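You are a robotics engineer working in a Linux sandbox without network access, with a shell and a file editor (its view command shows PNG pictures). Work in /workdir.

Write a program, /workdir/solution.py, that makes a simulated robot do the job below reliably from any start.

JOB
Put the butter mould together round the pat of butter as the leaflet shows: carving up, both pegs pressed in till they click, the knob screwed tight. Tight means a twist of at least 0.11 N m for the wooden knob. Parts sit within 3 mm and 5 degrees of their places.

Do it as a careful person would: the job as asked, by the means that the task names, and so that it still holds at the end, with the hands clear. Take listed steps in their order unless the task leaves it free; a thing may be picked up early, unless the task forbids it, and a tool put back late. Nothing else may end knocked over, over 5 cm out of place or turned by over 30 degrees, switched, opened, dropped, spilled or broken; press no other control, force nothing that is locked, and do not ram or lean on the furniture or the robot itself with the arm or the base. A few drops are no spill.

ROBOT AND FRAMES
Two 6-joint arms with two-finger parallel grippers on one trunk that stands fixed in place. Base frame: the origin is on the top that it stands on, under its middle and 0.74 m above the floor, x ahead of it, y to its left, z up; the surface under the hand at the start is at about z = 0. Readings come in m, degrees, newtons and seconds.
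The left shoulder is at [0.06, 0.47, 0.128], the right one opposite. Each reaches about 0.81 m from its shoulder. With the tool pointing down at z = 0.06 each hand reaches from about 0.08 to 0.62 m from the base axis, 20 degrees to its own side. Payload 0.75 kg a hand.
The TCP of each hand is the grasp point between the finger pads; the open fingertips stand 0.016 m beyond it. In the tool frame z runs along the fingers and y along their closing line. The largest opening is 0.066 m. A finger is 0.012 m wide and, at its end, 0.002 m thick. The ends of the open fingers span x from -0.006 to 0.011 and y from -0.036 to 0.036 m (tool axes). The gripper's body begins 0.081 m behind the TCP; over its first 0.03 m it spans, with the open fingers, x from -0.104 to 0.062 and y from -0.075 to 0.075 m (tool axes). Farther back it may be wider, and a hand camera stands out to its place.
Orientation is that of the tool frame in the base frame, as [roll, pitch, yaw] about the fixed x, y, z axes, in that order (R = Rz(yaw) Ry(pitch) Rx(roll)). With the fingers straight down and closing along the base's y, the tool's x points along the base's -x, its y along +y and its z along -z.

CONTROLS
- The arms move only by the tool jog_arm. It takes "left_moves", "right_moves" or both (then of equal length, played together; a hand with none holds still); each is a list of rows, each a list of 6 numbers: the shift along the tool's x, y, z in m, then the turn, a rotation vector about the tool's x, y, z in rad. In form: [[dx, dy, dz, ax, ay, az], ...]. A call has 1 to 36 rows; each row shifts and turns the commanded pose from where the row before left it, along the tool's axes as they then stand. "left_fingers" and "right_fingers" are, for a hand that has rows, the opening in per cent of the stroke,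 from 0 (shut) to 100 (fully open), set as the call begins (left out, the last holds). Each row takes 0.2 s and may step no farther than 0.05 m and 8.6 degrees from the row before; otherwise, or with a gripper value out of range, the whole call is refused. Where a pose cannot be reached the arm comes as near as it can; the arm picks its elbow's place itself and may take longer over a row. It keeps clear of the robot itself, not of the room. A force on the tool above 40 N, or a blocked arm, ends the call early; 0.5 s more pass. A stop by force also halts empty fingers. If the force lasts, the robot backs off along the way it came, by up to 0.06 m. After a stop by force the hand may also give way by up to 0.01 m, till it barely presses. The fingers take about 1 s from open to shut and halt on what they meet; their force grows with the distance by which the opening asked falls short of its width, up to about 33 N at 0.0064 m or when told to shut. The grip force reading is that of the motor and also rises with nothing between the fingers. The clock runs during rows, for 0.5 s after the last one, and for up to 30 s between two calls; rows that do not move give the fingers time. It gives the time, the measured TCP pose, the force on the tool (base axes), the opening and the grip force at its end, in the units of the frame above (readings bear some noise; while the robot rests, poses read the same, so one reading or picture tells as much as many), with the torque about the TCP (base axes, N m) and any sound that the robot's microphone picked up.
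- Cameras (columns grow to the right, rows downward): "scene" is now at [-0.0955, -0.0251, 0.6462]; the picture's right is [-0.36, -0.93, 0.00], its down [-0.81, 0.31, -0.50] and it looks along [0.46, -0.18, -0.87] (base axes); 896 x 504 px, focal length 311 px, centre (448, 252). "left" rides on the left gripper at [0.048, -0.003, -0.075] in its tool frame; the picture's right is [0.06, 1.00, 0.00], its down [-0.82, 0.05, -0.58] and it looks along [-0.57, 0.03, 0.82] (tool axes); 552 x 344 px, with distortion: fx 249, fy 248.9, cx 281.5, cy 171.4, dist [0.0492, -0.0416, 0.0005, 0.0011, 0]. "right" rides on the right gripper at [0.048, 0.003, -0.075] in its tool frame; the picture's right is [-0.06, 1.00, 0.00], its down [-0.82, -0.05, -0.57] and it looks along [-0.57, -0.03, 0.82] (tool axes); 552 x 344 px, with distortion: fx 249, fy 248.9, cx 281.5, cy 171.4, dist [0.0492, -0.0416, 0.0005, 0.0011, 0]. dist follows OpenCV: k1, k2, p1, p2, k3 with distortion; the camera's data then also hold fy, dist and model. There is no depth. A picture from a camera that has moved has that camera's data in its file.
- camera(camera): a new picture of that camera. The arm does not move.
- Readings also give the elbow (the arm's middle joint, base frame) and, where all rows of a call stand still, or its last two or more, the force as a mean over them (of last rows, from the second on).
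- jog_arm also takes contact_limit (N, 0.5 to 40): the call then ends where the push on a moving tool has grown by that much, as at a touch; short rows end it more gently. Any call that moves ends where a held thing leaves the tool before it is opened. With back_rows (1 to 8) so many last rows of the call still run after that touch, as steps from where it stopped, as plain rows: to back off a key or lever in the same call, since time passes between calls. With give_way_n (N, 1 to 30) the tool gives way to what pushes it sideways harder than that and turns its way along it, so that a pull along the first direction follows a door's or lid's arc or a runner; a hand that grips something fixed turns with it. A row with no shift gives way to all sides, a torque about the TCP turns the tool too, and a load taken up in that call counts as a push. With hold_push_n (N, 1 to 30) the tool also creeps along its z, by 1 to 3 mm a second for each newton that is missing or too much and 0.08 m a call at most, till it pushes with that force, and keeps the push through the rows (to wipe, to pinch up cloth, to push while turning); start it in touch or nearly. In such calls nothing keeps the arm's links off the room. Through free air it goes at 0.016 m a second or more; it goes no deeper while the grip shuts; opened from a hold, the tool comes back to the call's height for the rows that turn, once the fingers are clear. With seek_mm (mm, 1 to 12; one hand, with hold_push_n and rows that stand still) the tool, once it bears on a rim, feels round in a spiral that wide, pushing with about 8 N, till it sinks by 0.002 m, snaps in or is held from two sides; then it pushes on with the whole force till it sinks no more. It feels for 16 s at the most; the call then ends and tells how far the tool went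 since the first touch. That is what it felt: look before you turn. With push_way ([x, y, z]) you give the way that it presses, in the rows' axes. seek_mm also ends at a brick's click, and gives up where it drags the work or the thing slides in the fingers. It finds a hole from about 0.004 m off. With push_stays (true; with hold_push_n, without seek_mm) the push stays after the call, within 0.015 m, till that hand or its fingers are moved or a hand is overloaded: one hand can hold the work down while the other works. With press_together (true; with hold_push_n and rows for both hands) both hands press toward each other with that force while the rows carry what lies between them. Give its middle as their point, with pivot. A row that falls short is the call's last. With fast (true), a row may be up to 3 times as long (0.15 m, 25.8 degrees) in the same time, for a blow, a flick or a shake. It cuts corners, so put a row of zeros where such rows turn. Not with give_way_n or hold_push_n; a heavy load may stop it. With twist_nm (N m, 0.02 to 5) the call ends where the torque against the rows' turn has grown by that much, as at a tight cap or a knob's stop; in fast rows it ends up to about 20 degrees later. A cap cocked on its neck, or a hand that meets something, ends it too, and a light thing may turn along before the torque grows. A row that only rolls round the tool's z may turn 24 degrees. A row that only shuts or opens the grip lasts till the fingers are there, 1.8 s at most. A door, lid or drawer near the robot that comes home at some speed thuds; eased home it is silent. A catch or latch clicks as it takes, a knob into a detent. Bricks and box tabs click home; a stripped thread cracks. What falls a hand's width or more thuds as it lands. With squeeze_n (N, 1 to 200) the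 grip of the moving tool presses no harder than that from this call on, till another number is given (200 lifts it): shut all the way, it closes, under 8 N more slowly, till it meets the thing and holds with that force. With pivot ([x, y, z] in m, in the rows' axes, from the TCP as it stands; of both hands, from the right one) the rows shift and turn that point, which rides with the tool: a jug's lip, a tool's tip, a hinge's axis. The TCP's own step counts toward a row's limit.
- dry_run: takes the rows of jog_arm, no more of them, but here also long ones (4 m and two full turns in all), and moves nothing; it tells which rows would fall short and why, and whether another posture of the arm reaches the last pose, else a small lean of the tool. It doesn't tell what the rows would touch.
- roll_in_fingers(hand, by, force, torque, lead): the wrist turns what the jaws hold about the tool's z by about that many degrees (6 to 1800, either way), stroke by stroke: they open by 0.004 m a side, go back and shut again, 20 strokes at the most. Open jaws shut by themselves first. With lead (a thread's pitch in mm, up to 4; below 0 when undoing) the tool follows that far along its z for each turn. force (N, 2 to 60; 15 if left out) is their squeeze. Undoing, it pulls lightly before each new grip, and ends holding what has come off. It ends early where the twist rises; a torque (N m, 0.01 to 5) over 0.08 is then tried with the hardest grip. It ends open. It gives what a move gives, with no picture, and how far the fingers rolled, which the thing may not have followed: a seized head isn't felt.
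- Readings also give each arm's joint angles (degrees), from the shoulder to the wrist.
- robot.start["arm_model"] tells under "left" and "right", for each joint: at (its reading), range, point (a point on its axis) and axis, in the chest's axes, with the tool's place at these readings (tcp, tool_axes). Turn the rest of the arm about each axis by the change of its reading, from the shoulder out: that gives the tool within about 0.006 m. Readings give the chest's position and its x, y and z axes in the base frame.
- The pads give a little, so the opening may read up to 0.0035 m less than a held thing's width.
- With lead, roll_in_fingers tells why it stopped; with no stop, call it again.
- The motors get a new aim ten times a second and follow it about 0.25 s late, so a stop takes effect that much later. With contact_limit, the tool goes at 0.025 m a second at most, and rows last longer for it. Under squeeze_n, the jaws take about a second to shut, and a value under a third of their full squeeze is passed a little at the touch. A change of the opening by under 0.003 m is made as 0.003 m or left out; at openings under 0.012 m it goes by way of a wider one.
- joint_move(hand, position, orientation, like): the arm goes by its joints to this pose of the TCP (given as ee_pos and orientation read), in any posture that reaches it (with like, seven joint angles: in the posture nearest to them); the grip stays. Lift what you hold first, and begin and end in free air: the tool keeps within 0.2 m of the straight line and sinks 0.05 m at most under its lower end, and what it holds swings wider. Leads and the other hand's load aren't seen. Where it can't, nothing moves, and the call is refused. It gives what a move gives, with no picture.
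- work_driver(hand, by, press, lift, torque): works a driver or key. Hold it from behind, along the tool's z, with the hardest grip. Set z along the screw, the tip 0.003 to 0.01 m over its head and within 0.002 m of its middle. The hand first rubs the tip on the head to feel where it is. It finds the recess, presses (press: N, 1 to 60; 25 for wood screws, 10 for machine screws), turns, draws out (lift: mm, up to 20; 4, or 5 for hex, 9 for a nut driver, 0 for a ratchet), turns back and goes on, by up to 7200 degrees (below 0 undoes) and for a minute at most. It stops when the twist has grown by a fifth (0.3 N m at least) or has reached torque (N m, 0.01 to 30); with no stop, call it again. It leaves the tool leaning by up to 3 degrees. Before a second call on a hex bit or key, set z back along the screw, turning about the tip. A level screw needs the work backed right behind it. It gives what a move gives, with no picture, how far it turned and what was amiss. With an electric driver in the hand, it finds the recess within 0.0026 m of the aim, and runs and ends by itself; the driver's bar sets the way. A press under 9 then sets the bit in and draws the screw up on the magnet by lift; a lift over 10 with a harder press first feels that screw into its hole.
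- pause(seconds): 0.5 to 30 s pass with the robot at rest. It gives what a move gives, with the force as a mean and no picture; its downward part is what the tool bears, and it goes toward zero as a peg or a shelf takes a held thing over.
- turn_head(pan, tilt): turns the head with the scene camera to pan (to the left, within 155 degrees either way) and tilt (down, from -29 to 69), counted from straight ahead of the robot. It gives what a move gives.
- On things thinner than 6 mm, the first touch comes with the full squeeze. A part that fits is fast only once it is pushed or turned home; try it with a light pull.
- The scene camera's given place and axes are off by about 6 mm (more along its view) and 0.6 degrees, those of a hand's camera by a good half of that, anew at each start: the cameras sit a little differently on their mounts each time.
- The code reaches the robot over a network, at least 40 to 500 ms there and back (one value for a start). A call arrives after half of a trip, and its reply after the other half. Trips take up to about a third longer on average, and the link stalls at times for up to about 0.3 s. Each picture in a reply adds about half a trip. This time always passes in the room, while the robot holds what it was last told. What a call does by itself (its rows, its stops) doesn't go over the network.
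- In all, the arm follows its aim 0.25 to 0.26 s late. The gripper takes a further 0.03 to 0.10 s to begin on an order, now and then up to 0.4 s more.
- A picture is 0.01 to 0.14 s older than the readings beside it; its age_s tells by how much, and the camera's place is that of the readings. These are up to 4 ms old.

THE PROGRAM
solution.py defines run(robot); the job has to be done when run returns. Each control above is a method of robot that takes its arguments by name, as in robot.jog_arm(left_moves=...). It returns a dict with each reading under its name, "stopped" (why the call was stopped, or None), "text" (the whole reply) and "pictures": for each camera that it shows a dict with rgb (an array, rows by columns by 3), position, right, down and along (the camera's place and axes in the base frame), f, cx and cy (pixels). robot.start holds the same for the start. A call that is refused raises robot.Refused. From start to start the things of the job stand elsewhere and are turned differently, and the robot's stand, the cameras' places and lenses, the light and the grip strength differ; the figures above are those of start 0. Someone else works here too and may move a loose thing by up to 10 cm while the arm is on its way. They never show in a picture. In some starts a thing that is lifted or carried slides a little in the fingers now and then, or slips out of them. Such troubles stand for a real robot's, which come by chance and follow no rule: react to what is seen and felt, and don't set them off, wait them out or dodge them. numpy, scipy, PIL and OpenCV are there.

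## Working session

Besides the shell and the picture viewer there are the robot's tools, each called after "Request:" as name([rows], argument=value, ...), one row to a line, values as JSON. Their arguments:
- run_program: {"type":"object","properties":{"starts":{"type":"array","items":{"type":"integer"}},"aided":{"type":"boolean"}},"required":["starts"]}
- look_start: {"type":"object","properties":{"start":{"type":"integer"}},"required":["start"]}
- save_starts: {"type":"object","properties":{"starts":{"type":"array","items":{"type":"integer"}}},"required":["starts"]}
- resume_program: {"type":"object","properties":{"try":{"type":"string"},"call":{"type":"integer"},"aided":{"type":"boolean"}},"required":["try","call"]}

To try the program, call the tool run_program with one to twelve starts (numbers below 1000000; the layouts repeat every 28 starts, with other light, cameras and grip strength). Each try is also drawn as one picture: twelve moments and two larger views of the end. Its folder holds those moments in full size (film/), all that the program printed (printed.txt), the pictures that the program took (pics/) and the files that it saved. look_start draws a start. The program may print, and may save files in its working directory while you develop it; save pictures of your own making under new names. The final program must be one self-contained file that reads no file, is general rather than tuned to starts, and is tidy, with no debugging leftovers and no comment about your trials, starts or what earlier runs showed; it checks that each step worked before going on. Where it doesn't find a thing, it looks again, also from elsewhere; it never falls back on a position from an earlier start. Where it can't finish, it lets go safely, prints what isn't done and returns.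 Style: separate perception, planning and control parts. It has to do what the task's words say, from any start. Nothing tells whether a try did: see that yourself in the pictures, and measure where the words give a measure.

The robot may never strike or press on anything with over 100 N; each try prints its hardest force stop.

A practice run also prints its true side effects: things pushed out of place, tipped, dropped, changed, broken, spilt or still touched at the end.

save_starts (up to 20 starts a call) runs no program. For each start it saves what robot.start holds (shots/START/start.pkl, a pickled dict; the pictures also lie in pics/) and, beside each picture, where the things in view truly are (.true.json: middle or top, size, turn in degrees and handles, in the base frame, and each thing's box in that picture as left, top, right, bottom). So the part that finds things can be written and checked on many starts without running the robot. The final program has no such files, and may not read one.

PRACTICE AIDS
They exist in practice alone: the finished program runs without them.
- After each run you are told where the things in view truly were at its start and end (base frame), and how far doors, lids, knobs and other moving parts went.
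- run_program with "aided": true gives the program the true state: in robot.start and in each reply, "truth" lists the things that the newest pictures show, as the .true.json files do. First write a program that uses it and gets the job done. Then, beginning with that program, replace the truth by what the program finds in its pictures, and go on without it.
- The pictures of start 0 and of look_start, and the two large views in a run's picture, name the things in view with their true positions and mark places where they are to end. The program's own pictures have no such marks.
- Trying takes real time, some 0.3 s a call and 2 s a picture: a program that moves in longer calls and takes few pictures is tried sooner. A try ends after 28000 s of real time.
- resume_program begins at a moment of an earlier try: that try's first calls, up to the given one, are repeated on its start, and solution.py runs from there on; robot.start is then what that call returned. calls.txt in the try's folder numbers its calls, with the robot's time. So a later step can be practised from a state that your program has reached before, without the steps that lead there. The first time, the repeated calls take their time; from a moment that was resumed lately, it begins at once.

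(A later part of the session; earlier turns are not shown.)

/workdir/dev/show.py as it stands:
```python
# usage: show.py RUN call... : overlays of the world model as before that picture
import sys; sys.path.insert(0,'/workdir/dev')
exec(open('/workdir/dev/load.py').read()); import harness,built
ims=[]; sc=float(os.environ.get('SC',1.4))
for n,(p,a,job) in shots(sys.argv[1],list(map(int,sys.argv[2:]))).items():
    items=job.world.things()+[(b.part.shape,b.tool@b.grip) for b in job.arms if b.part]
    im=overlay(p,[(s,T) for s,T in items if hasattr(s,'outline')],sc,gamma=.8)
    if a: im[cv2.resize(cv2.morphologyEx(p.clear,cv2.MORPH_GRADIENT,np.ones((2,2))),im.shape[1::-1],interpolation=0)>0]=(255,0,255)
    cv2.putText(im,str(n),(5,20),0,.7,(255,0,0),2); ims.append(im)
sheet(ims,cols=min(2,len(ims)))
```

Request:
run_program(starts=[140,141,142,143,144,145,146,147,148,149,150,151])

```text
start 140: the program ran to its end; ended at 1367 s after 736 calls; force stops 0; side effects: none; picture: runs/058_start140/film.png
truly, at the start (base frame, m): butter mould base middle [0.315, -0.06, 0.022], turned -90.0 degrees; carved print block middle [0.235, 0.264, 0.018], turned 169.0 degrees; butter pat middle [0.385, 0.116, 0.034], turned 1.0 degrees; grooved side board middle [0.423, -0.295, 0.052], turned -90.0 degrees; grooved side board middle [0.487, -0.295, 0.052], turned -90.0 degrees; end board middle [0.295, -0.221, 0.043], turned -90.0 degrees; end board middle [0.295, -0.269, 0.043], turned -90.0 degrees; clamp yoke middle [0.19, -0.256, 0.023], turned 128.0 degrees; clamp yoke middle [0.272, -0.431, 0.029], turned 172.0 degrees; press plate middle [0.48, 0.14, 0.022], turned -90.0 degrees; locking peg middle [0.465, -0.032, 0.06], turned -90.0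 degrees; locking peg middle [0.465, -0.088, 0.06], turned -90.0 degrees; wooden knob middle [0.401, 0.306, 0.028], turned -9.0 degrees; work board middle [0.38, -0.06, 0.024], turned -90.0 degrees; butter mould leaflet middle [0.645, 0.21, 0.133], turned -90.0 degrees
truly, at the end (base frame, m): butter mould base middle [0.312, -0.05, 0.022], turned -89.0 degrees; grooved side board middle [0.276, -0.05, 0.058], turned -90.0 degrees; grooved side board middle [0.348, -0.05, 0.058], turned 90.0 degrees; end board middle [0.311, 0.004, 0.063], turned -90.0 degrees; end board middle [0.312, -0.104, 0.063], turned -90.0 degrees; clamp yoke middle [0.312, -0.123, 0.083], turned 90.0 degrees; clamp yoke middle [0.312, 0.023, 0.083], turned 90.0 degrees; press plate middle [0.312, -0.05, 0.09], turned -91.0 degrees; locking peg middle [0.311, 0.023, 0.068], turned -78.0 degrees; locking peg middle [0.313, -0.123, 0.068], turned -76.0 degrees; wooden knob middle [0.312, -0.05, 0.11], turned 179.0 degrees
ALL DONE
[last call 736 real 1450]

start 141: the program ran to its end; ended at 1394 s after 670 calls; force stops 0; side effects: none; picture: runs/058_start141/film.png
truly, at the start (base frame, m): butter mould base middle [0.265, -0.01, 0.022], turned -90.0 degrees; carved print block middle [0.188, 0.228, 0.018], turned -118.0 degrees; butter pat middle [0.33, 0.19, 0.034], turned -90.0 degrees; grooved side board middle [0.373, -0.245, 0.052], turned -90.0 degrees; grooved side board middle [0.437, -0.245, 0.052], turned -90.0 degrees; end board middle [0.245, -0.171, 0.043], turned -90.0 degrees; end board middle [0.245, -0.219, 0.043], turned -90.0 degrees; clamp yoke middle [0.149, -0.163, 0.017], turned 167.0 degrees; clamp yoke middle [0.176, -0.302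, 0.029], turned -177.0 degrees; press plate middle [0.43, 0.19, 0.022], turned -90.0 degrees; locking peg middle [0.415, 0.018, 0.06], turned -90.0 degrees; locking peg middle [0.415, -0.038, 0.06], turned -90.0 degrees; wooden knob middle [0.432, 0.296, 0.028], turned -85.0 degrees; work board middle [0.33, -0.01, 0.024], turned -90.0 degrees; butter mould leaflet middle [0.595, 0.26, 0.133], turned -90.0 degrees
truly, at the end (base frame, m): butter mould base middle [0.264, -0.009, 0.022], turned -90.0 degrees; grooved side board middle [0.228, -0.009, 0.058], turned -91.0 degrees; grooved side board middle [0.3, -0.009, 0.058], turned 89.0 degrees; end board middle [0.264, 0.045, 0.063], turned -90.0 degrees; end board middle [0.263, -0.064, 0.063], turned -90.0 degrees; clamp yoke middle [0.263, -0.082, 0.083], turned 89.0 degrees; clamp yoke middle [0.265, 0.064, 0.083], turned -91.0 degrees; press plate middle [0.264, -0.01, 0.09], turned -92.0 degrees; locking peg middle [0.264, 0.064, 0.068], turned -81.0 degrees; locking peg middle [0.264, -0.082, 0.068], turned -99.0 degrees; wooden knob middle [0.264, -0.01, 0.11], turned 151.0 degrees; butter mould leaflet middle [0.595, 0.26, 0.133], turned -90.0 degrees
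ALL DONE
[last call 670 real 1422]

start 142: the program ran to its end; ended at 1268 s after 675 calls; force stops 0; side effects: none; picture: runs/058_start142/film.png
truly, at the start (base frame, m): butter mould base middle [0.255, 0.034, 0.022], turned -90.0 degrees; carved print block middle [0.212, 0.266, 0.018], turned 29.0 degrees; butter pat middle [0.383, -0.053, 0.032], turned -15.0 degrees; grooved side board middle [0.363, -0.201, 0.052], turned -90.0 degrees; grooved side board middle [0.427, -0.201, 0.052], turned -90.0 degrees; end board middle [0.235, -0.127, 0.043], turned -90.0 degrees; end board middle [0.235, -0.175, 0.043], turned -90.0 degrees; clamp yoke middle [0.138, -0.03, 0.023], turned -137.0 degrees; clamp yoke middle [0.123, -0.195, 0.023], turned 53.0 degrees; press plate middle [0.336, 0.238, 0.024], turned 53.0 degrees; locking peg middle [0.405, 0.062, 0.06], turned -90.0 degrees; locking peg middle [0.405, 0.006, 0.06], turned -90.0 degrees; wooden knob middle [0.405, 0.362, 0.028], turned -38.0 degrees; work board middle [0.32, 0.034, 0.024], turned -90.0 degrees; butter mould leaflet middle [0.601, 0.306, 0.133], turned -90.0 degrees
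truly, at the end (base frame, m): butter mould base middle [0.256, 0.03, 0.022], turned -90.0 degrees; grooved side board middle [0.22, 0.03, 0.058], turned -91.0 degrees; grooved side board middle [0.293, 0.03, 0.058], turned 89.0 degrees; end board middle [0.257, 0.084, 0.063], turned 90.0 degrees; end board middle [0.256, -0.024, 0.063], turned -90.0 degrees; clamp yoke middle [0.257, 0.103, 0.083], turned -91.0 degrees; clamp yoke middle [0.256, -0.043, 0.083], turned -91.0 degrees; press plate middle [0.256, 0.03, 0.09], turned 88.0 degrees; locking peg middle [0.257, 0.103, 0.068], turned -80.0 degrees; locking peg middle [0.256, -0.043, 0.068], turned -101.0 degrees; wooden knob middle [0.256, 0.03, 0.11], turned -149.0 degrees; butter mould leaflet middle [0.601, 0.306, 0.133], turned -90.0 degrees
ALL DONE
[last call 675 real 1344]

start 143: the program ran to its end; ended at 1730 s after 848 calls; force stops 0; side effects: none; picture: runs/058_start143/film.png
truly, at the start (base frame, m): butter mould base middle [0.31, 0.021, 0.022], turned -90.0 degrees; carved print block middle [0.179, 0.133, 0.013], turned 8.0 degrees; butter pat middle [0.376, 0.221, 0.034], turned -90.0 degrees; grooved side board middle [0.417, -0.214, 0.052], turned -90.0 degrees; grooved side board middle [0.481, -0.214, 0.052], turned -90.0 degrees; end board middle [0.289, -0.14, 0.043], turned -90.0 degrees; end board middle [0.289, -0.188, 0.043], turned -90.0 degrees; clamp yoke middle [0.236, -0.385, 0.017], turned -121.0 degrees; clamp yoke middle [0.195, -0.191, 0.017], turned 164.0 degrees; press plate middle [0.48, 0.107, 0.022], turned -4.0 degrees; locking peg middle [0.46, 0.049, 0.06], turned -90.0 degrees; locking peg middle [0.46, -0.007, 0.06], turned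 -90.0 degrees; wooden knob middle [0.44, 0.308, 0.028], turned 132.0 degrees; work board middle [0.375, 0.021, 0.024], turned -90.0 degrees; butter mould leaflet middle [0.654, 0.274, 0.133], turned -90.0 degrees
truly, at the end (base frame, m): butter mould base middle [0.308, 0.023, 0.022], turned -90.0 degrees; grooved side board middle [0.271, 0.024, 0.058], turned -91.0 degrees; grooved side board middle [0.344, 0.023, 0.058], turned 89.0 degrees; end board middle [0.309, 0.078, 0.063], turned 89.0 degrees; end board middle [0.307, -0.031, 0.063], turned -90.0 degrees; clamp yoke middle [0.309, 0.096, 0.083], turned 89.0 degrees; clamp yoke middle [0.306, -0.049, 0.083], turned 89.0 degrees; press plate middle [0.307, 0.024, 0.09], turned 88.0 degrees; locking peg middle [0.308, 0.096, 0.068], turned -103.0 degrees; locking peg middle [0.307, -0.049, 0.068], turned -127.0 degrees; wooden knob middle [0.307, 0.024, 0.11], turned 40.0 degrees; butter mould leaflet middle [0.654, 0.274, 0.133], turned -90.0 degrees
Mishap: the butter does not sit in its place.
Mishap: the end does not sit in its place.
ALL DONE
[last call 848 real 1628]

start 144: the program ran to its end; ended at 1407 s after 756 calls; force stops 0; side effects: none; picture: runs/058_start144/film.png
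truly, at the start (base frame, m): butter mould base middle [0.315, -0.06, 0.022], turned -90.0 degrees; carved print block middle [0.233, 0.151, 0.018], turned -23.0 degrees; butter pat middle [0.401, 0.119, 0.034], turned 77.0 degrees; grooved side board middle [0.423, -0.295, 0.052], turned -90.0 degrees; grooved side board middle [0.487, -0.295, 0.052], turned -90.0 degrees; end board middle [0.295, -0.221, 0.043], turned -90.0 degrees; end board middle [0.295, -0.269, 0.043], turned -90.0 degrees; clamp yoke middle [0.243, -0.416, 0.029], turned -175.0 degrees; clamp yoke middle [0.189, -0.23, 0.017], turned -12.0 degrees; press plate middle [0.48, 0.14, 0.022], turned -90.0 degrees; locking peg middle [0.465, -0.032, 0.06], turned -90.0 degrees; locking peg middle [0.465, -0.088, 0.06], turned -90.0 degrees; wooden knob middle [0.402, 0.325, 0.028], turned 92.0 degrees; work board middle [0.38, -0.06, 0.024], turned -90.0 degrees; butter mould leaflet middle [0.645, 0.21, 0.133], turned -90.0 degrees
truly, at the end (base frame, m): butter mould base middle [0.313, -0.058, 0.022], turned -90.0 degrees; grooved side board middle [0.277, -0.058, 0.058], turned -91.0 degrees; grooved side board middle [0.349, -0.058, 0.058], turned 90.0 degrees; end board middle [0.313, -0.004, 0.063], turned -90.0 degrees; end board middle [0.312, -0.112, 0.063], turned -90.0 degrees; clamp yoke middle [0.313, 0.015, 0.083], turned 90.0 degrees; clamp yoke middle [0.312, -0.131, 0.083], turned -90.0 degrees; press plate middle [0.313, -0.058, 0.09], turned -92.0 degrees; locking peg middle [0.313, 0.015, 0.068], turned -78.0 degrees; locking peg middle [0.313, -0.131, 0.068], turned -59.0 degrees; wooden knob middle [0.313, -0.058, 0.11], turned -80.0 degrees
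ALL DONE
[last call 756 real 1496]

start 145: the program ran to its end; ended at 1435 s after 691 calls; force stops 0; side effects: none; picture: runs/058_start145/film.png
truly, at the start (base frame, m): butter mould base middle [0.315, -0.01, 0.022], turned -90.0 degrees; carved print block middle [0.217, 0.21, 0.017], turned -18.0 degrees; butter pat middle [0.397, 0.163, 0.034], turned 74.0 degrees; grooved side board middle [0.423, -0.245, 0.052], turned -90.0 degrees; grooved side board middle [0.487, -0.245, 0.052], turned -90.0 degrees; end board middle [0.295, -0.171, 0.043], turned -90.0 degrees; end board middle [0.295, -0.219, 0.043], turned -90.0 degrees; clamp yoke middle [0.3, -0.29, 0.029], turned -90.0 degrees; clamp yoke middle [0.185, -0.152, 0.017], turned 15.0 degrees; press plate middle [0.48, 0.19, 0.022], turned -90.0 degrees; locking peg middle [0.465, 0.018, 0.06], turned -90.0 degrees; locking peg middle [0.465, -0.038, 0.06], turned -90.0 degrees; wooden knob middle [0.428, 0.356, 0.028], turned 117.0 degrees; work board middle [0.38, -0.01, 0.024], turned -90.0 degrees; butter mould leaflet middle [0.645, 0.259, 0.133], turned -90.0 degrees
truly, at the end (base frame, m): butter mould base middle [0.314, -0.009, 0.022], turned -90.0 degrees; grooved side board middle [0.278, -0.009, 0.058], turned -91.0 degrees; grooved side board middle [0.35, -0.009, 0.058], turned 89.0 degrees; end board middle [0.314, 0.045, 0.063], turned -91.0 degrees; end board middle [0.314, -0.063, 0.063], turned -91.0 degrees; clamp yoke middle [0.313, -0.082, 0.083], turned -91.0 degrees; clamp yoke middle [0.315, 0.064, 0.083], turned 89.0 degrees; press plate middle [0.314, -0.009, 0.09], turned -92.0 degrees; locking peg middle [0.314, 0.064, 0.068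], turned -80.0 degrees; locking peg middle [0.314, -0.082, 0.068], turned -99.0 degrees; wooden knob middle [0.314, -0.009, 0.11], turned 8.0 degrees; butter mould leaflet middle [0.645, 0.259, 0.133], turned -90.0 degrees
Mishap: the block is not where it was.
ALL DONE
[last call 691 real 1448]

start 146: the program ran to its end; ended at 1298 s after 708 calls; force stops 0; side effects: none; picture: runs/058_start146/film.png
truly, at the start (base frame, m): butter mould base middle [0.265, -0.01, 0.022], turned -90.0 degrees; carved print block middle [0.188, 0.206, 0.018], turned 42.0 degrees; butter pat middle [0.342, 0.169, 0.034], turned -108.0 degrees; grooved side board middle [0.373, -0.245, 0.052], turned -90.0 degrees; grooved side board middle [0.437, -0.245, 0.052], turned -90.0 degrees; end board middle [0.245, -0.171, 0.043], turned -90.0 degrees; end board middle [0.245, -0.219, 0.043], turned -90.0 degrees; clamp yoke middle [0.156, -0.316, 0.017], turned -12.0 degrees; clamp yoke middle [0.25, -0.345, 0.029], turned -90.0 degrees; press plate middle [0.43, 0.19, 0.022], turned -90.0 degrees; locking peg middle [0.415, 0.018, 0.06], turned -90.0 degrees; locking peg middle [0.415, -0.038, 0.06], turned -90.0 degrees; wooden knob middle [0.298, 0.264, 0.028], turned 38.0 degrees; work board middle [0.33, -0.01, 0.024], turned -90.0 degrees; butter mould leaflet middle [0.595, 0.26, 0.133], turned -90.0 degrees
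truly, at the end (base frame, m): butter mould base middle [0.265, -0.01, 0.022], turned -90.0 degrees; grooved side board middle [0.228, -0.01, 0.058], turned -91.0 degrees; grooved side board middle [0.301, -0.011, 0.058], turned 89.0 degrees; end board middle [0.265, 0.044, 0.063], turned -91.0 degrees; end board middle [0.264, -0.065, 0.063], turned -91.0 degrees; clamp yoke middle [0.264, -0.083, 0.083], turned -91.0 degrees; clamp yoke middle [0.265, 0.063, 0.083], turned 89.0 degrees; press plate middle [0.265, -0.01, 0.09], turned -92.0 degrees; locking peg middle [0.265, 0.063, 0.068], turned -101.0 degrees; locking peg middle [0.264, -0.083, 0.068], turned -80.0 degrees; wooden knob middle [0.265, -0.01, 0.11], turned -75.0 degrees; butter mould leaflet middle [0.595, 0.26, 0.133], turned -90.0 degrees
ALL DONE
[last call 708 real 1374]

start 147: the program ran to its end; ended at 1302 s after 724 calls; force stops 0; side effects: none; picture: runs/058_start147/film.png
truly, at the start (base frame, m): butter mould base middle [0.315, 0.04, 0.022], turned -90.0 degrees; carved print block middle [0.241, 0.383, 0.018], turned 127.0 degrees; butter pat middle [0.38, 0.24, 0.034], turned -90.0 degrees; grooved side board middle [0.423, -0.195, 0.052], turned -90.0 degrees; grooved side board middle [0.487, -0.195, 0.052], turned -90.0 degrees; end board middle [0.295, -0.121, 0.043], turned -90.0 degrees; end board middle [0.295, -0.169, 0.043], turned -90.0 degrees; clamp yoke middle [0.194, -0.23, 0.017], turned 15.0 degrees; clamp yoke middle [0.217, -0.325, 0.023], turned 107.0 degrees; press plate middle [0.479, 0.147, 0.022], turned -135.0 degrees; locking peg middle [0.465, 0.068, 0.06], turned -90.0 degrees; locking peg middle [0.465, 0.012, 0.06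], turned -90.0 degrees; wooden knob middle [0.331, 0.44, 0.028], turned -79.0 degrees; work board middle [0.38, 0.04, 0.024], turned -90.0 degrees; butter mould leaflet middle [0.645, 0.31, 0.133], turned -90.0 degrees
truly, at the end (base frame, m): butter mould base middle [0.314, 0.041, 0.022], turned -90.0 degrees; grooved side board middle [0.278, 0.041, 0.058], turned -91.0 degrees; grooved side board middle [0.35, 0.041, 0.058], turned 89.0 degrees; end board middle [0.314, 0.095, 0.063], turned 89.0 degrees; end board middle [0.313, -0.013, 0.063], turned -91.0 degrees; clamp yoke middle [0.315, 0.114, 0.083], turned 89.0 degrees; clamp yoke middle [0.313, -0.032, 0.083], turned -91.0 degrees; press plate middle [0.314, 0.04, 0.09], turned 88.0 degrees; locking peg middle [0.314, 0.114, 0.068], turned -80.0 degrees; locking peg middle [0.313, -0.032, 0.068], turned -101.0 degrees; wooden knob middle [0.314, 0.04, 0.11], turned 169.0 degrees; butter mould leaflet middle [0.645, 0.31, 0.133], turned -90.0 degrees
ALL DONE
[last call 724 real 1381]

start 148: the program ran to its end; ended at 1712 s after 910 calls; force stops 0; side effects: none; picture: runs/058_start148/film.png
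truly, at the start (base frame, m): butter mould base middle [0.315, -0.06, 0.022], turned -90.0 degrees; carved print block middle [0.249, 0.189, 0.018], turned -148.0 degrees; butter pat middle [0.38, 0.14, 0.034], turned -90.0 degrees; grooved side board middle [0.423, -0.295, 0.052], turned -90.0 degrees; grooved side board middle [0.487, -0.295, 0.052], turned -90.0 degrees; end board middle [0.295, -0.221, 0.043], turned -90.0 degrees; end board middle [0.295, -0.269, 0.043], turned -90.0 degrees; clamp yoke middle [0.209, -0.334, 0.023], turned 81.0 degrees; clamp yoke middle [0.228, -0.415, 0.023], turned 101.0 degrees; press plate middle [0.48, 0.14, 0.022], turned -90.0 degrees; locking peg middle [0.465, -0.032, 0.06], turned -90.0 degrees; locking peg middle [0.465, -0.088, 0.06], turned -90.0 degrees; wooden knob middle [0.307, 0.349, 0.028], turned 174.0 degrees; work board middle [0.38, -0.06, 0.024], turned -90.0 degrees; butter mould leaflet middle [0.645, 0.21, 0.133], turned -90.0 degrees
truly, at the end (base frame, m): butter mould base middle [0.313, -0.057, 0.022], turned -90.0 degrees; grooved side board middle [0.276, -0.056, 0.058], turned -90.0 degrees; grooved side board middle [0.349, -0.057, 0.058], turned 90.0 degrees; end board middle [0.313, -0.002, 0.063], turned -90.0 degrees; end board middle [0.313, -0.111, 0.063], turned -90.0 degrees; clamp yoke middle [0.313, 0.016, 0.083], turned -90.0 degrees; clamp yoke middle [0.312, -0.13, 0.083], turned 90.0 degrees; press plate middle [0.312, -0.057, 0.09], turned 89.0 degrees; locking peg middle [0.312, 0.016, 0.068], turned -79.0 degrees; locking peg middle [0.313, -0.13, 0.068], turned -79.0 degrees; wooden knob middle [0.312, -0.057, 0.11], turned 1.0 degrees
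Mishap: the end does not sit in its place.
Mishap: the mould is not to be seen where it should be.
Mishap: the mould is not to be seen where it should be.
Mishap: the mould is not to be seen where it should be.
Mishap: the butter does not sit in its place.
Mishap: the end cannot be gripped as planned.
ALL DONE
[last call 910 real 1664]

start 149: the program ran to its end; ended at 1297 s after 700 calls; force stops 0; side effects: none; picture: runs/058_start149/film.png
truly, at the start (base frame, m): butter mould base middle [0.313, -0.079, 0.022], turned -11.0 degrees; carved print block middle [0.195, 0.176, 0.014], turned -55.0 degrees; butter pat middle [0.372, 0.075, 0.034], turned -78.0 degrees; grooved side board middle [0.423, -0.295, 0.052], turned -90.0 degrees; grooved side board middle [0.487, -0.295, 0.052], turned -90.0 degrees; end board middle [0.295, -0.221, 0.043], turned -90.0 degrees; end board middle [0.295, -0.269, 0.043], turned -90.0 degrees; clamp yoke middle [0.297, -0.386, 0.029], turned 70.0 degrees; clamp yoke middle [0.186, -0.27, 0.017], turned -159.0 degrees; press plate middle [0.479, 0.074, 0.022], turned -28.0 degrees; locking peg middle [0.465, -0.032, 0.06], turned -90.0 degrees; locking peg middle [0.465, -0.088, 0.06], turned -90.0 degrees; wooden knob middle [0.357, 0.355, 0.028], turned 21.0 degrees; work board middle [0.38, -0.06, 0.024], turned -90.0 degrees; butter mould leaflet middle [0.65, 0.201, 0.133], turned -91.0 degrees
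truly, at the end (base frame, m): butter mould base middle [0.311, -0.076, 0.022], turned -11.0 degrees; grooved side board middle [0.318, -0.041, 0.058], turned 168.0 degrees; grooved side board middle [0.303, -0.111, 0.058], turned -12.0 degrees; end board middle [0.364, -0.087, 0.063], turned -12.0 degrees; end board middle [0.258, -0.065, 0.063], turned -12.0 degrees; clamp yoke middle [0.24, -0.061, 0.083], turned 168.0 degrees; clamp yoke middle [0.382, -0.091, 0.083], turned 168.0 degrees; press plate middle [0.311, -0.076, 0.09], turned 167.0 degrees; locking peg middle [0.382, -0.091, 0.068], turned -60.0 degrees; locking peg middle [0.239, -0.062, 0.068], turned -58.0 degrees; wooden knob middle [0.311, -0.076, 0.11], turned -153.0 degrees
ALL DONE
[last call 700 real 1333]

start 150: the program ran to its end; ended at 1468 s after 736 calls; force stops 0; side effects: none; picture: runs/058_start150/film.png
truly, at the start (base frame, m): butter mould base middle [0.313, -0.041, 0.022], turned -19.0 degrees; carved print block middle [0.288, 0.377, 0.018], turned -53.0 degrees; butter pat middle [0.375, 0.184, 0.034], turned -91.0 degrees; grooved side board middle [0.414, -0.251, 0.052], turned -91.0 degrees; grooved side board middle [0.478, -0.252, 0.052], turned -91.0 degrees; end board middle [0.287, -0.176, 0.043], turned -91.0 degrees; end board middle [0.286, -0.224, 0.043], turned -91.0 degrees; clamp yoke middle [0.267, -0.42, 0.023], turned 54.0 degrees; clamp yoke middle [0.219, -0.202, 0.029], turned -2.0 degrees; press plate middle [0.475, 0.183, 0.022], turned -91.0 degrees; locking peg middle [0.459, 0.012, 0.06], turned -91.0 degrees; locking peg middle [0.458, -0.044, 0.06], turned -91.0 degrees; wooden knob middle [0.358, 0.283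, 0.028], turned 72.0 degrees; work board middle [0.373, -0.016, 0.024], turned -91.0 degrees; butter mould leaflet middle [0.645, 0.26, 0.133], turned -90.0 degrees
truly, at the end (base frame, m): butter mould base middle [0.313, -0.041, 0.022], turned -19.0 degrees; grooved side board middle [0.301, -0.075, 0.058], turned -19.0 degrees; grooved side board middle [0.324, -0.007, 0.058], turned 160.0 degrees; end board middle [0.363, -0.059, 0.063], turned -19.0 degrees; end board middle [0.261, -0.023, 0.063], turned -19.0 degrees; clamp yoke middle [0.381, -0.065, 0.083], turned 161.0 degrees; clamp yoke middle [0.244, -0.017, 0.083], turned -19.0 degrees; press plate middle [0.312, -0.041, 0.09], turned 159.0 degrees; locking peg middle [0.381, -0.065, 0.068], turned -88.0 degrees; locking peg middle [0.243, -0.017, 0.068], turned -85.0 degrees; wooden knob middle [0.312, -0.041, 0.11], turned -85.0 degrees; butter mould leaflet middle [0.645, 0.26, 0.133], turned -90.0 degrees
ALL DONE
[last call 736 real 1497]

start 151: the program ran to its end; ended at 1504 s after 721 calls; force stops 0; side effects: none; picture: runs/058_start151/film.png
truly, at the start (base frame, m): butter mould base middle [0.255, -0.072, 0.022], turned -89.0 degrees; carved print block middle [0.15, 0.222, 0.015], turned 74.0 degrees; butter pat middle [0.318, 0.128, 0.034], turned -89.0 degrees; grooved side board middle [0.366, -0.306, 0.052], turned -89.0 degrees; grooved side board middle [0.43, -0.306, 0.052], turned -89.0 degrees; end board middle [0.237, -0.234, 0.043], turned -89.0 degrees; end board middle [0.238, -0.282, 0.043], turned -89.0 degrees; clamp yoke middle [0.211, -0.391, 0.029], turned 71.0 degrees; clamp yoke middle [0.134, -0.302, 0.008], turned -159.0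 degrees; press plate middle [0.419, 0.107, 0.022], turned 117.0 degrees; locking peg middle [0.405, -0.043, 0.06], turned -89.0 degrees; locking peg middle [0.406, -0.099, 0.06], turned -89.0 degrees; wooden knob middle [0.335, 0.28, 0.028], turned 160.0 degrees; work board middle [0.32, -0.072, 0.024], turned -89.0 degrees; butter mould leaflet middle [0.595, 0.21, 0.133], turned -90.0 degrees
truly, at the end (base frame, m): butter mould base middle [0.255, -0.07, 0.022], turned -89.0 degrees; grooved side board middle [0.219, -0.07, 0.058], turned -90.0 degrees; grooved side board middle [0.291, -0.07, 0.058], turned 90.0 degrees; end board middle [0.255, -0.016, 0.063], turned -90.0 degrees; end board middle [0.255, -0.124, 0.063], turned -90.0 degrees; clamp yoke middle [0.255, -0.143, 0.083], turned 90.0 degrees; clamp yoke middle [0.255, 0.003, 0.083], turned 90.0 degrees; press plate middle [0.255, -0.07, 0.09], turned 89.0 degrees; locking peg middle [0.255, 0.003, 0.068], turned -79.0 degrees; locking peg middle [0.255, -0.143, 0.068], turned -119.0 degrees; wooden knob middle [0.255, -0.07, 0.11], turned 10.0 degrees; butter mould leaflet middle [0.595, 0.21, 0.133], turned -90.0 degrees
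Mishap: the plate is not where it was.
ALL DONE
[last call 721 real 1445]
```

```bash
cd /workdir; grep -n -E "MISHAP|EVENT|ROUTE|FOUND|put down|SEATED|hint" runs/058_start148/dbg.txt | cut -c1-170 | head -40; echo; grep -n -E "MISHAP|EVENT|ROUTE|FOUND|put down|SEATED|hint" runs/058_start143/dbg.txt | cut -c1-170 | head -26
```

```text
49:46 ROUTE block 2.14 left -0.98 False
114:98 SEATED block [-0.62  0.23 -0.02 -0.15 -0.08 -0.1 ] [0.67 0.32 0.17]
125:104 ROUTE butter 0.71 left -0.98 False
157:138 SEATED butter [-0.7   0.5   0.46  0.26  0.06  0.17] [0.78 0.65 0.63]
167:145 ROUTE side 0.75 right -1.00 False
211:183 SEATED side [-0.5   0.95 -0.14 -0.05 -0.11  0.  ] [0.5  0.95 0.32]
220:189 ROUTE side 1.31 right -0.98 False
265:229 SEATED side [ 0.59 -0.67 -0.59  0.32 -0.   -0.13] [0.6  0.88 0.63]
274:236 ROUTE end 0.62 right -1.00 False
317:274 SEATED end [-3.18  2.96 -1.03 -3.76  1.54 -0.65] [3.55 3.08 3.4 ]
320:278 MISHAP the end does not sit in its place
327:287 ROUTE end 0.68 right -1.00 False
348:311 MISHAP the mould is not to be seen where it should be
355:322 ROUTE end 0.6 right -1.00 False
365:332 MISHAP the mould is not to be seen where it should be
372:343 ROUTE end 0.63 right -1.00 False
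377:350 MISHAP the mould is not to be seen where it should be
389:375 MISHAP the butter does not sit in its place
395:381 hint end [130. -25.  40.]
421:401 FOUND end 0.86 [141.27 -52.17   4.12] [-1. -0. -0.]
422:401 ROUTE end 2.54 right -0.98 False
463:437 SEATED end [-0.75  3.55 -0.84  0.12 -0.08  0.08] [0.8  3.55 0.92]
468:441 SEATED end [-0.06  0.96 -0.18  0.28  0.63 -0.06] [0.1  0.97 0.39]
477:447 ROUTE end 26.1 right 0.00 left -0.87 False
480:450 MISHAP the end cannot be gripped as planned
486:456 ROUTE end 28.83 left 0.00 right -0.77 False
540:511 SEATED end [-0.42 -1.74 -0.18 -0.18  0.73  0.07] [0.46 1.74 0.34]
549:517 ROUTE yoke 2.12 right -0.98 False
610:564 SEATED yoke [-0.16  0.69 -0.03 -0.05  0.37  0.18] [0.33 0.71 0.13]
618:570 ROUTE yoke 2.72 right -0.98 False
681:619 SEATED yoke [ 0.69  0.25 -0.1   0.4   0.34 -0.04] [0.73 0.25 0.52]
688:625 ROUTE peg 0.58 right -0.98 False
730:670 EVENT jog_arm None snap
735:673 SEATED peg [-0.87  1.22  0.55 -1.09 -0.81 -0.14] [0.89 1.24 0.79]
742:679 ROUTE peg 0.82 right -0.94 False
782:722 EVENT jog_arm None snap
787:725 SEATED peg [-1.26  1.38  0.44 -1.15 -0.36 -0.14] [1.28 1.4  0.61]
794:731 ROUTE plate 7.26 left -0.98 False
836:768 SEATED plate [ 3.49  0.9   2.62 -0.09 -1.14  0.12] [3.56 1.   3.64]
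842:774 ROUTE knob 8.42 left -1.00 True

53:52 ROUTE block 1.7 left -1.00 False
97:90 SEATED block [ 0.5   0.56 -0.05 -0.04 -0.08 -0.  ] [0.5  0.56 0.15]
108:96 ROUTE butter 0.36 left -1.00 False
140:129 SEATED butter [ 0.45  2.41  0.18  0.33 -0.08  0.12] [0.51 2.51 0.41]
145:133 SEATED butter [ 0.6   2.34  0.16  0.52 -0.03  0.21] [0.7  2.51 0.44]
146:133 MISHAP the butter does not sit in its place
154:143 ROUTE butter 0.3 left -1.00 False
184:174 SEATED butter [-0.33  1.3   0.14  0.25 -0.15  0.39] [0.51 1.62 0.38]
194:180 ROUTE side 0.74 right -1.00 False
237:217 SEATED side [-0.77  0.72 -0.19  0.24 -0.02  0.07] [0.77 0.84 0.24]
246:223 ROUTE side 2.12 right -0.94 False
289:260 SEATED side [-0.02 -0.38 -0.41  0.02  0.03  0.03] [0.03 0.42 0.46]
298:266 ROUTE end 0.62 right -1.00 False
339:302 SEATED end [-0.2  -0.93 -0.43 -0.31  0.08 -0.02] [0.21 0.93 0.62]
348:308 ROUTE end 2.9 right -0.87 False
392:348 SEATED end [ 0.34 -4.3   0.56 -0.46 -1.52 -0.11] [0.41 4.31 0.95]
397:352 SEATED end [ 0.45 -4.37  0.08  0.02  0.69 -0.2 ] [0.57 4.38 0.14]
398:352 MISHAP the end does not sit in its place
405:361 ROUTE end 1.06 left -1.00 False
448:400 SEATED end [-0.44 -0.33  0.01 -0.64  0.34 -0.03] [0.46 0.33 0.42]
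457:407 ROUTE yoke 1.82 right -1.00 False
534:466 SEATED yoke [ 0.32  0.04  0.15 -0.03  0.78 -0.1 ] [0.41 0.06 0.28]
542:472 ROUTE yoke 10.22 right -1.00 True
557:491 put down [ 0.61  0.3  -0.51  0.01 -0.08 -0.15]
562:498 ROUTE yoke 1.82 left -1.00 False
624:546 SEATED yoke [-0.3  -0.75  0.04 -0.07 -0.21 -0.02] [0.32 0.75 0.14]
```

```bash
cd /workdir; sed -n 274,392p runs/058_start148/dbg.txt | grep -v -E "polished|search|align|anchored|confirm" | cut -c1-150
```

```text
236 ROUTE end 0.62 right -1.00 False
239 spot end 0.97 103 [-0.78  0.3   0.35 -0.02 -0.26 -0.08]
242 spot end 0.91 105 [ 0.28  0.41 -0.8   0.14 -1.35  0.09]
243 settle [-0.75 -0.19 -0.67  0.04  0.05 -0.12]
244 spot end 0.89 103 [ 0.3   0.19 -0.37 -0.05 -0.78 -0.01]
245 settle [-0.41 -1.15 -0.53 -0.   -0.01  0.15]
246 settle [-0.33  0.24  0.88 -0.    0.    0.17]
247 shut 6.8 miss [ 0.24  0.3  -0.89  0.   -0.01 -0.17]
249 held 0.81 65 [-0.74 -0.37  1.87  0.03 -6.26 -0.21]
251 watch 39 1.39
255 fits 0.69/634 0.89/61 0.81/569 0.86/172
255 fuse [0.99 0.59 0.99 0.92] [-0.52 -0.36  0.51  0.52  0.6   0.02]
255 base [-0.08 -0.5  -0.47  0.   -0.05  0.18]
255 grip [ 1.46  0.03 -3.93  0.65  7.51  0.54]
255 stands [17.1  -2.93 83.36 -3.57 17.1   1.67]
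258 fits 0.70/544 0.72/67 0.79/523 0.92/173
258 fuse [0.94 0.92 0.97 0.76] [-0.5  -0.88  0.21  0.62  0.3   0.22]
258 base [ 0.03  0.56  0.29 -0.15  0.18 -0.22]
258 grip [-1.13  0.09  0.14 -0.42  1.01  0.32]
258 stands [16.38 -0.32 68.78  3.17 18.58  1.54]
259 settle [ 0.23 -1.62 -2.33 -0.14  0.29 -0.19]
260 settle [ 0.19 -0.59 -0.22 -0.25 -0.11  0.1 ]
261 settle [-1.66 -0.88 -0.87 -0.04  0.1   0.08]
262 settle [ 0.42 -0.18 -0.78 -0.24  0.11 -0.04]
265 fits 0.53/457 0.87/66 0.59/442 0.92/172
265 fuse [0.08 0.74 0.9  0.6 ] [ 0.98 -7.73 -0.51 -0.7   0.4   0.26]
265 base [ 0.91 -0.91 -1.18  1.35 -2.06 -0.14]
265 grip [-0.54 -0.12  1.74 -1.2  -0.89 -0.32]
265 stands [12.14 -3.27 59.29  1.74 14.48  0.82]
265 sunk 2.81 of 5.0
268 fits 0.44/280 0.87/62 0.67/396 0.88/166
268 fuse [0.91 0.98 0.98] [ 2.08 -2.51  0.28  0.07 -1.    0.21]
268 base [-0.76 -6.15 -0.78 -0.82  0.3   0.12]
268 grip [ 0.29  0.17 -1.4   0.81  1.32  0.23]
268 stands [-5.31 -2.32 49.06 -1.22 -0.03 -0.68]
268 sunk 12.19 of 14.0
274 fits 0.40/309 0.79/161 0.42/426 0.82/116
274 fuse [0.99 0.93] [ 0.08  2.62  6.59 -0.3  -0.43  0.59]
274 base [ 0.    0.    2.04 -0.18  2.13  0.  ]
274 SEATED end [-3.18  2.96 -1.03 -3.76  1.54 -0.65] [3.55 3.08 3.4 ]
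278 fits 0.32/703 0.58/171 0.35/507 0.43/108
278 MISHAP the end does not sit in its place
287 ROUTE end 0.68 right -1.00 False
290 spot end 0.92 102 [-1.17  0.19  0.46  0.01 -0.18 -0.13]
293 spot end 0.83 103 [ 0.13  0.27 -0.59  0.03 -1.16  0.1 ]
294 settle [-0.69 -0.87 -0.54  0.04 -0.03  0.18]
295 spot end 0.87 130 [ 1.54  0.21 -1.93  0.04 -1.2   0.09]
296 settle [ 0.3  -1.61 -0.88  0.1  -0.07 -0.13]
297 settle [-0.34 -1.21 -0.28 -0.1   0.05 -0.03]
298 settle [-0.54  0.75  0.81 -0.01 -0.05 -0.02]
299 shut 6.8 miss [ 0.75  0.51 -0.84 -0.05  0.01  0.01]
301 held 0.84 62 [ 1.29 -0.79 -3.97 -0.01  4.09 -0.06]
303 watch 29 1.17
308 fits 0.41/343 0.82/62 0.36/912 0.94/148
308 fuse [0.74 0.99] [ 2.07 -2.63  2.54  0.23  0.99  0.62]
308 base [0. 0. 0. 0. 0. 0.]
308 grip [-0.71 -0.24  2.87  0.08 -3.29  0.21]
308 stands [15.78  2.63 76.55 -0.78 17.8  -2.1 ]
311 fits 0.38/336 0.86/71 0.37/791 0.91/186
311 MISHAP the mould is not to be seen where it should be
322 ROUTE end 0.6 right -1.00 False
324 watch 30 1.12
329 fits 0.42/413 0.88/62 0.38/855 0.92/171
329 fuse [0.65 0.99] [ 0.59 -3.27  2.53  0.24  1.04  0.45]
329 base [0. 0. 0. 0. 0. 0.]
329 grip [ 0.08  0.08 -0.19  0.06  0.35 -0.04]
329 stands [16.08 -3.1  78.38  3.48 17.92  1.46]
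332 fits 0.34/316 0.74/63 0.40/846 0.92/192
332 MISHAP the mould is not to be seen where it should be
343 ROUTE end 0.63 right -1.00 False
345 watch 30 1.12
350 fits 0.31/398 0.84/61 0.39/741 0.92/186
350 MISHAP the mould is not to be seen where it should be
371 fits 0.31/788 0.87/75 0.00/0 0.00/0
375 fits 0.33/801 0.86/75 0.00/0 0.00/0
375 MISHAP the butter does not sit in its place
```

```bash
cd /workdir; SC=1.5 python dev/show.py 058_start148 267 268 273 274 277 278
```

```text
(no output)
```

View /tmp/a.png

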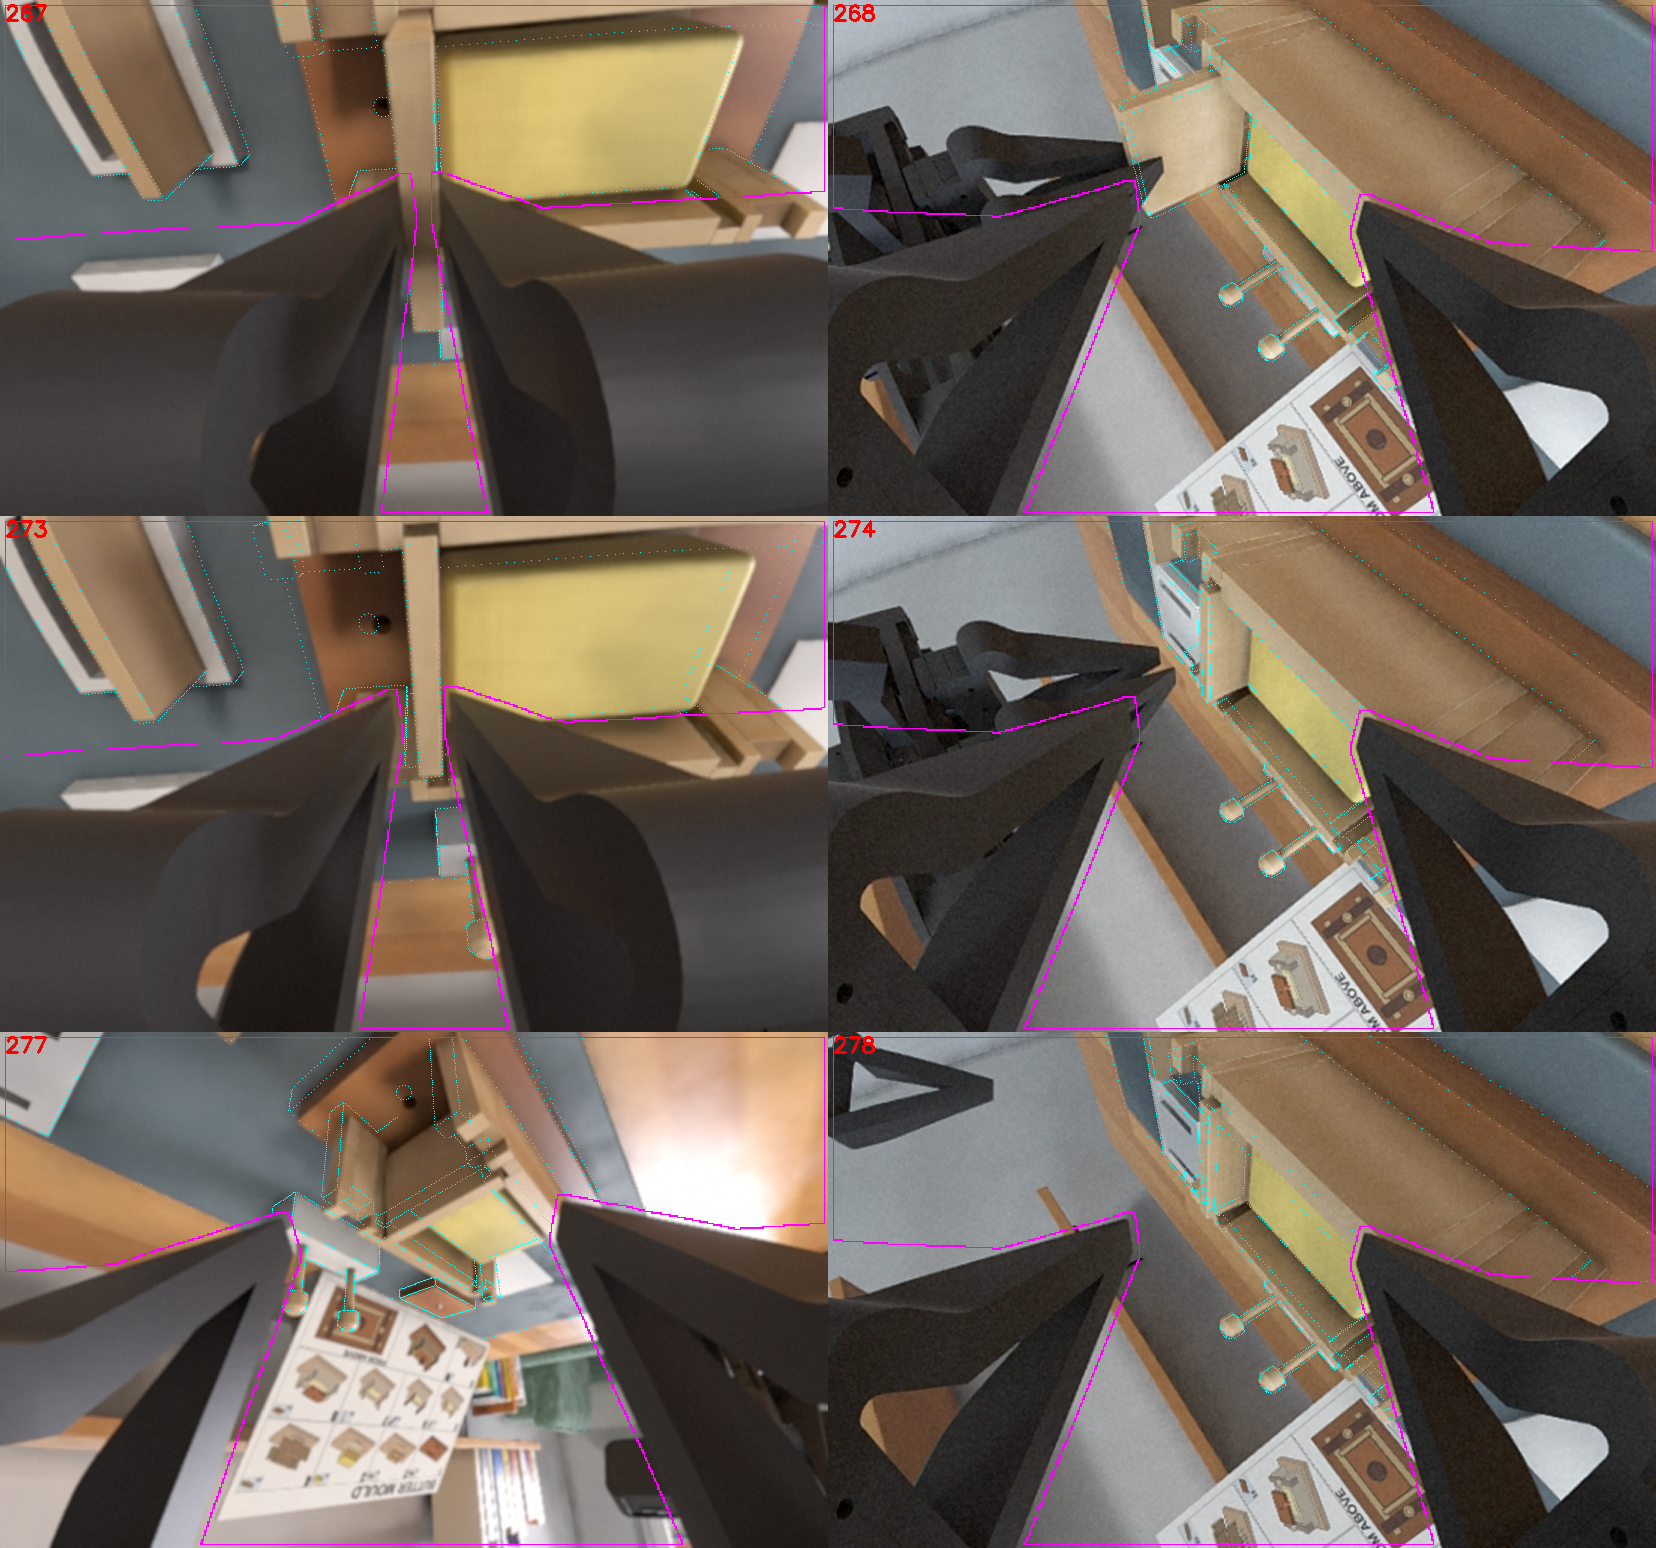

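```bash
cd /workdir; sed -n 419,470p runs/058_start148/dbg.txt | grep -v -E "polished|search|align|anchored|confirm|settle|fuse" | cut -c1-150; SC=1.5 python dev/show.py 058_start148 307 308 374 418 419 440
```

```text
401 merits [0.86 0.25 0.2 ] [0.58 0.15 0.14]
401 FOUND end 0.86 [141.27 -52.17   4.12] [-1. -0. -0.]
401 ROUTE end 2.54 right -0.98 False
404 spot end 0.98 145 [-0.14  7.62  0.32  0.96 -0.11  0.02]
407 spot end 0.76 87 [-1.9   0.3   4.83  0.    0.07 -0.12]
409 spot end 0.84 90 [-1.3   0.32  3.36  0.04  0.52  0.05]
411 shut 6.9 miss [-0.24  0.65 -0.7   0.   -0.06 -0.03]
413 held 0.96 51 [-0.18  0.28  0.81  0.07 -1.4   0.13]
415 watch 46 1.21
419 fits 0.63/600 0.92/59 0.80/716 0.92/198
419 base [-1.06  5.84  0.16 -0.42 -0.18  0.35]
419 grip [ 1.8  -0.23 -2.13  0.25 -0.38  0.17]
419 stands [23.35 -2.95 79.5   4.13 18.16  0.75]
422 fits 0.70/516 0.88/56 0.84/646 0.95/193
422 base [ 0.09  0.06 -0.15  0.05 -0.09 -0.08]
422 grip [ 0.04 -0.03  0.07  0.05 -0.13  0.1 ]
422 stands [16.24 -2.36 67.13  3.93 17.76  1.21]
428 fits 0.41/435 0.90/56 0.56/543 0.92/190
428 base [-0.56  2.62 -1.91  0.54 -0.35  0.54]
428 grip [-2.33 -0.05  2.77 -0.63  0.32 -0.13]
428 stands [16.96 -5.17 58.17  2.22 14.56  0.27]
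428 sunk 4.14 of 5.0
431 fits 0.63/332 0.95/51 0.74/538 0.88/175
431 base [ 0.5  -2.18  3.89 -0.62 -2.73 -0.34]
431 grip [ 3.81  0.44 -3.31  0.82 -2.25 -0.02]
431 stands [-0.11  1.23 47.8  -0.63 -0.54  0.72]
431 sunk 13.77 of 14.0
437 fits 0.68/214 0.98/76 0.64/617 0.71/83
437 base [ 0.67 -0.46 -1.48 -0.29  2.97 -0.4 ]
437 SEATED end [-0.75  3.55 -0.84  0.12 -0.08  0.08] [0.8  3.55 0.92]
441 fits 0.69/814 0.83/81 0.79/622 0.83/83
441 base [ 1.48 -0.19 -0.27  0.55 -0.31 -0.18]
441 SEATED end [-0.06  0.96 -0.18  0.28  0.63 -0.06] [0.1  0.97 0.39]
441 DONE end
441 [ck s5 call 441 t=862 real 1013 robot 518 cpu 169]
```

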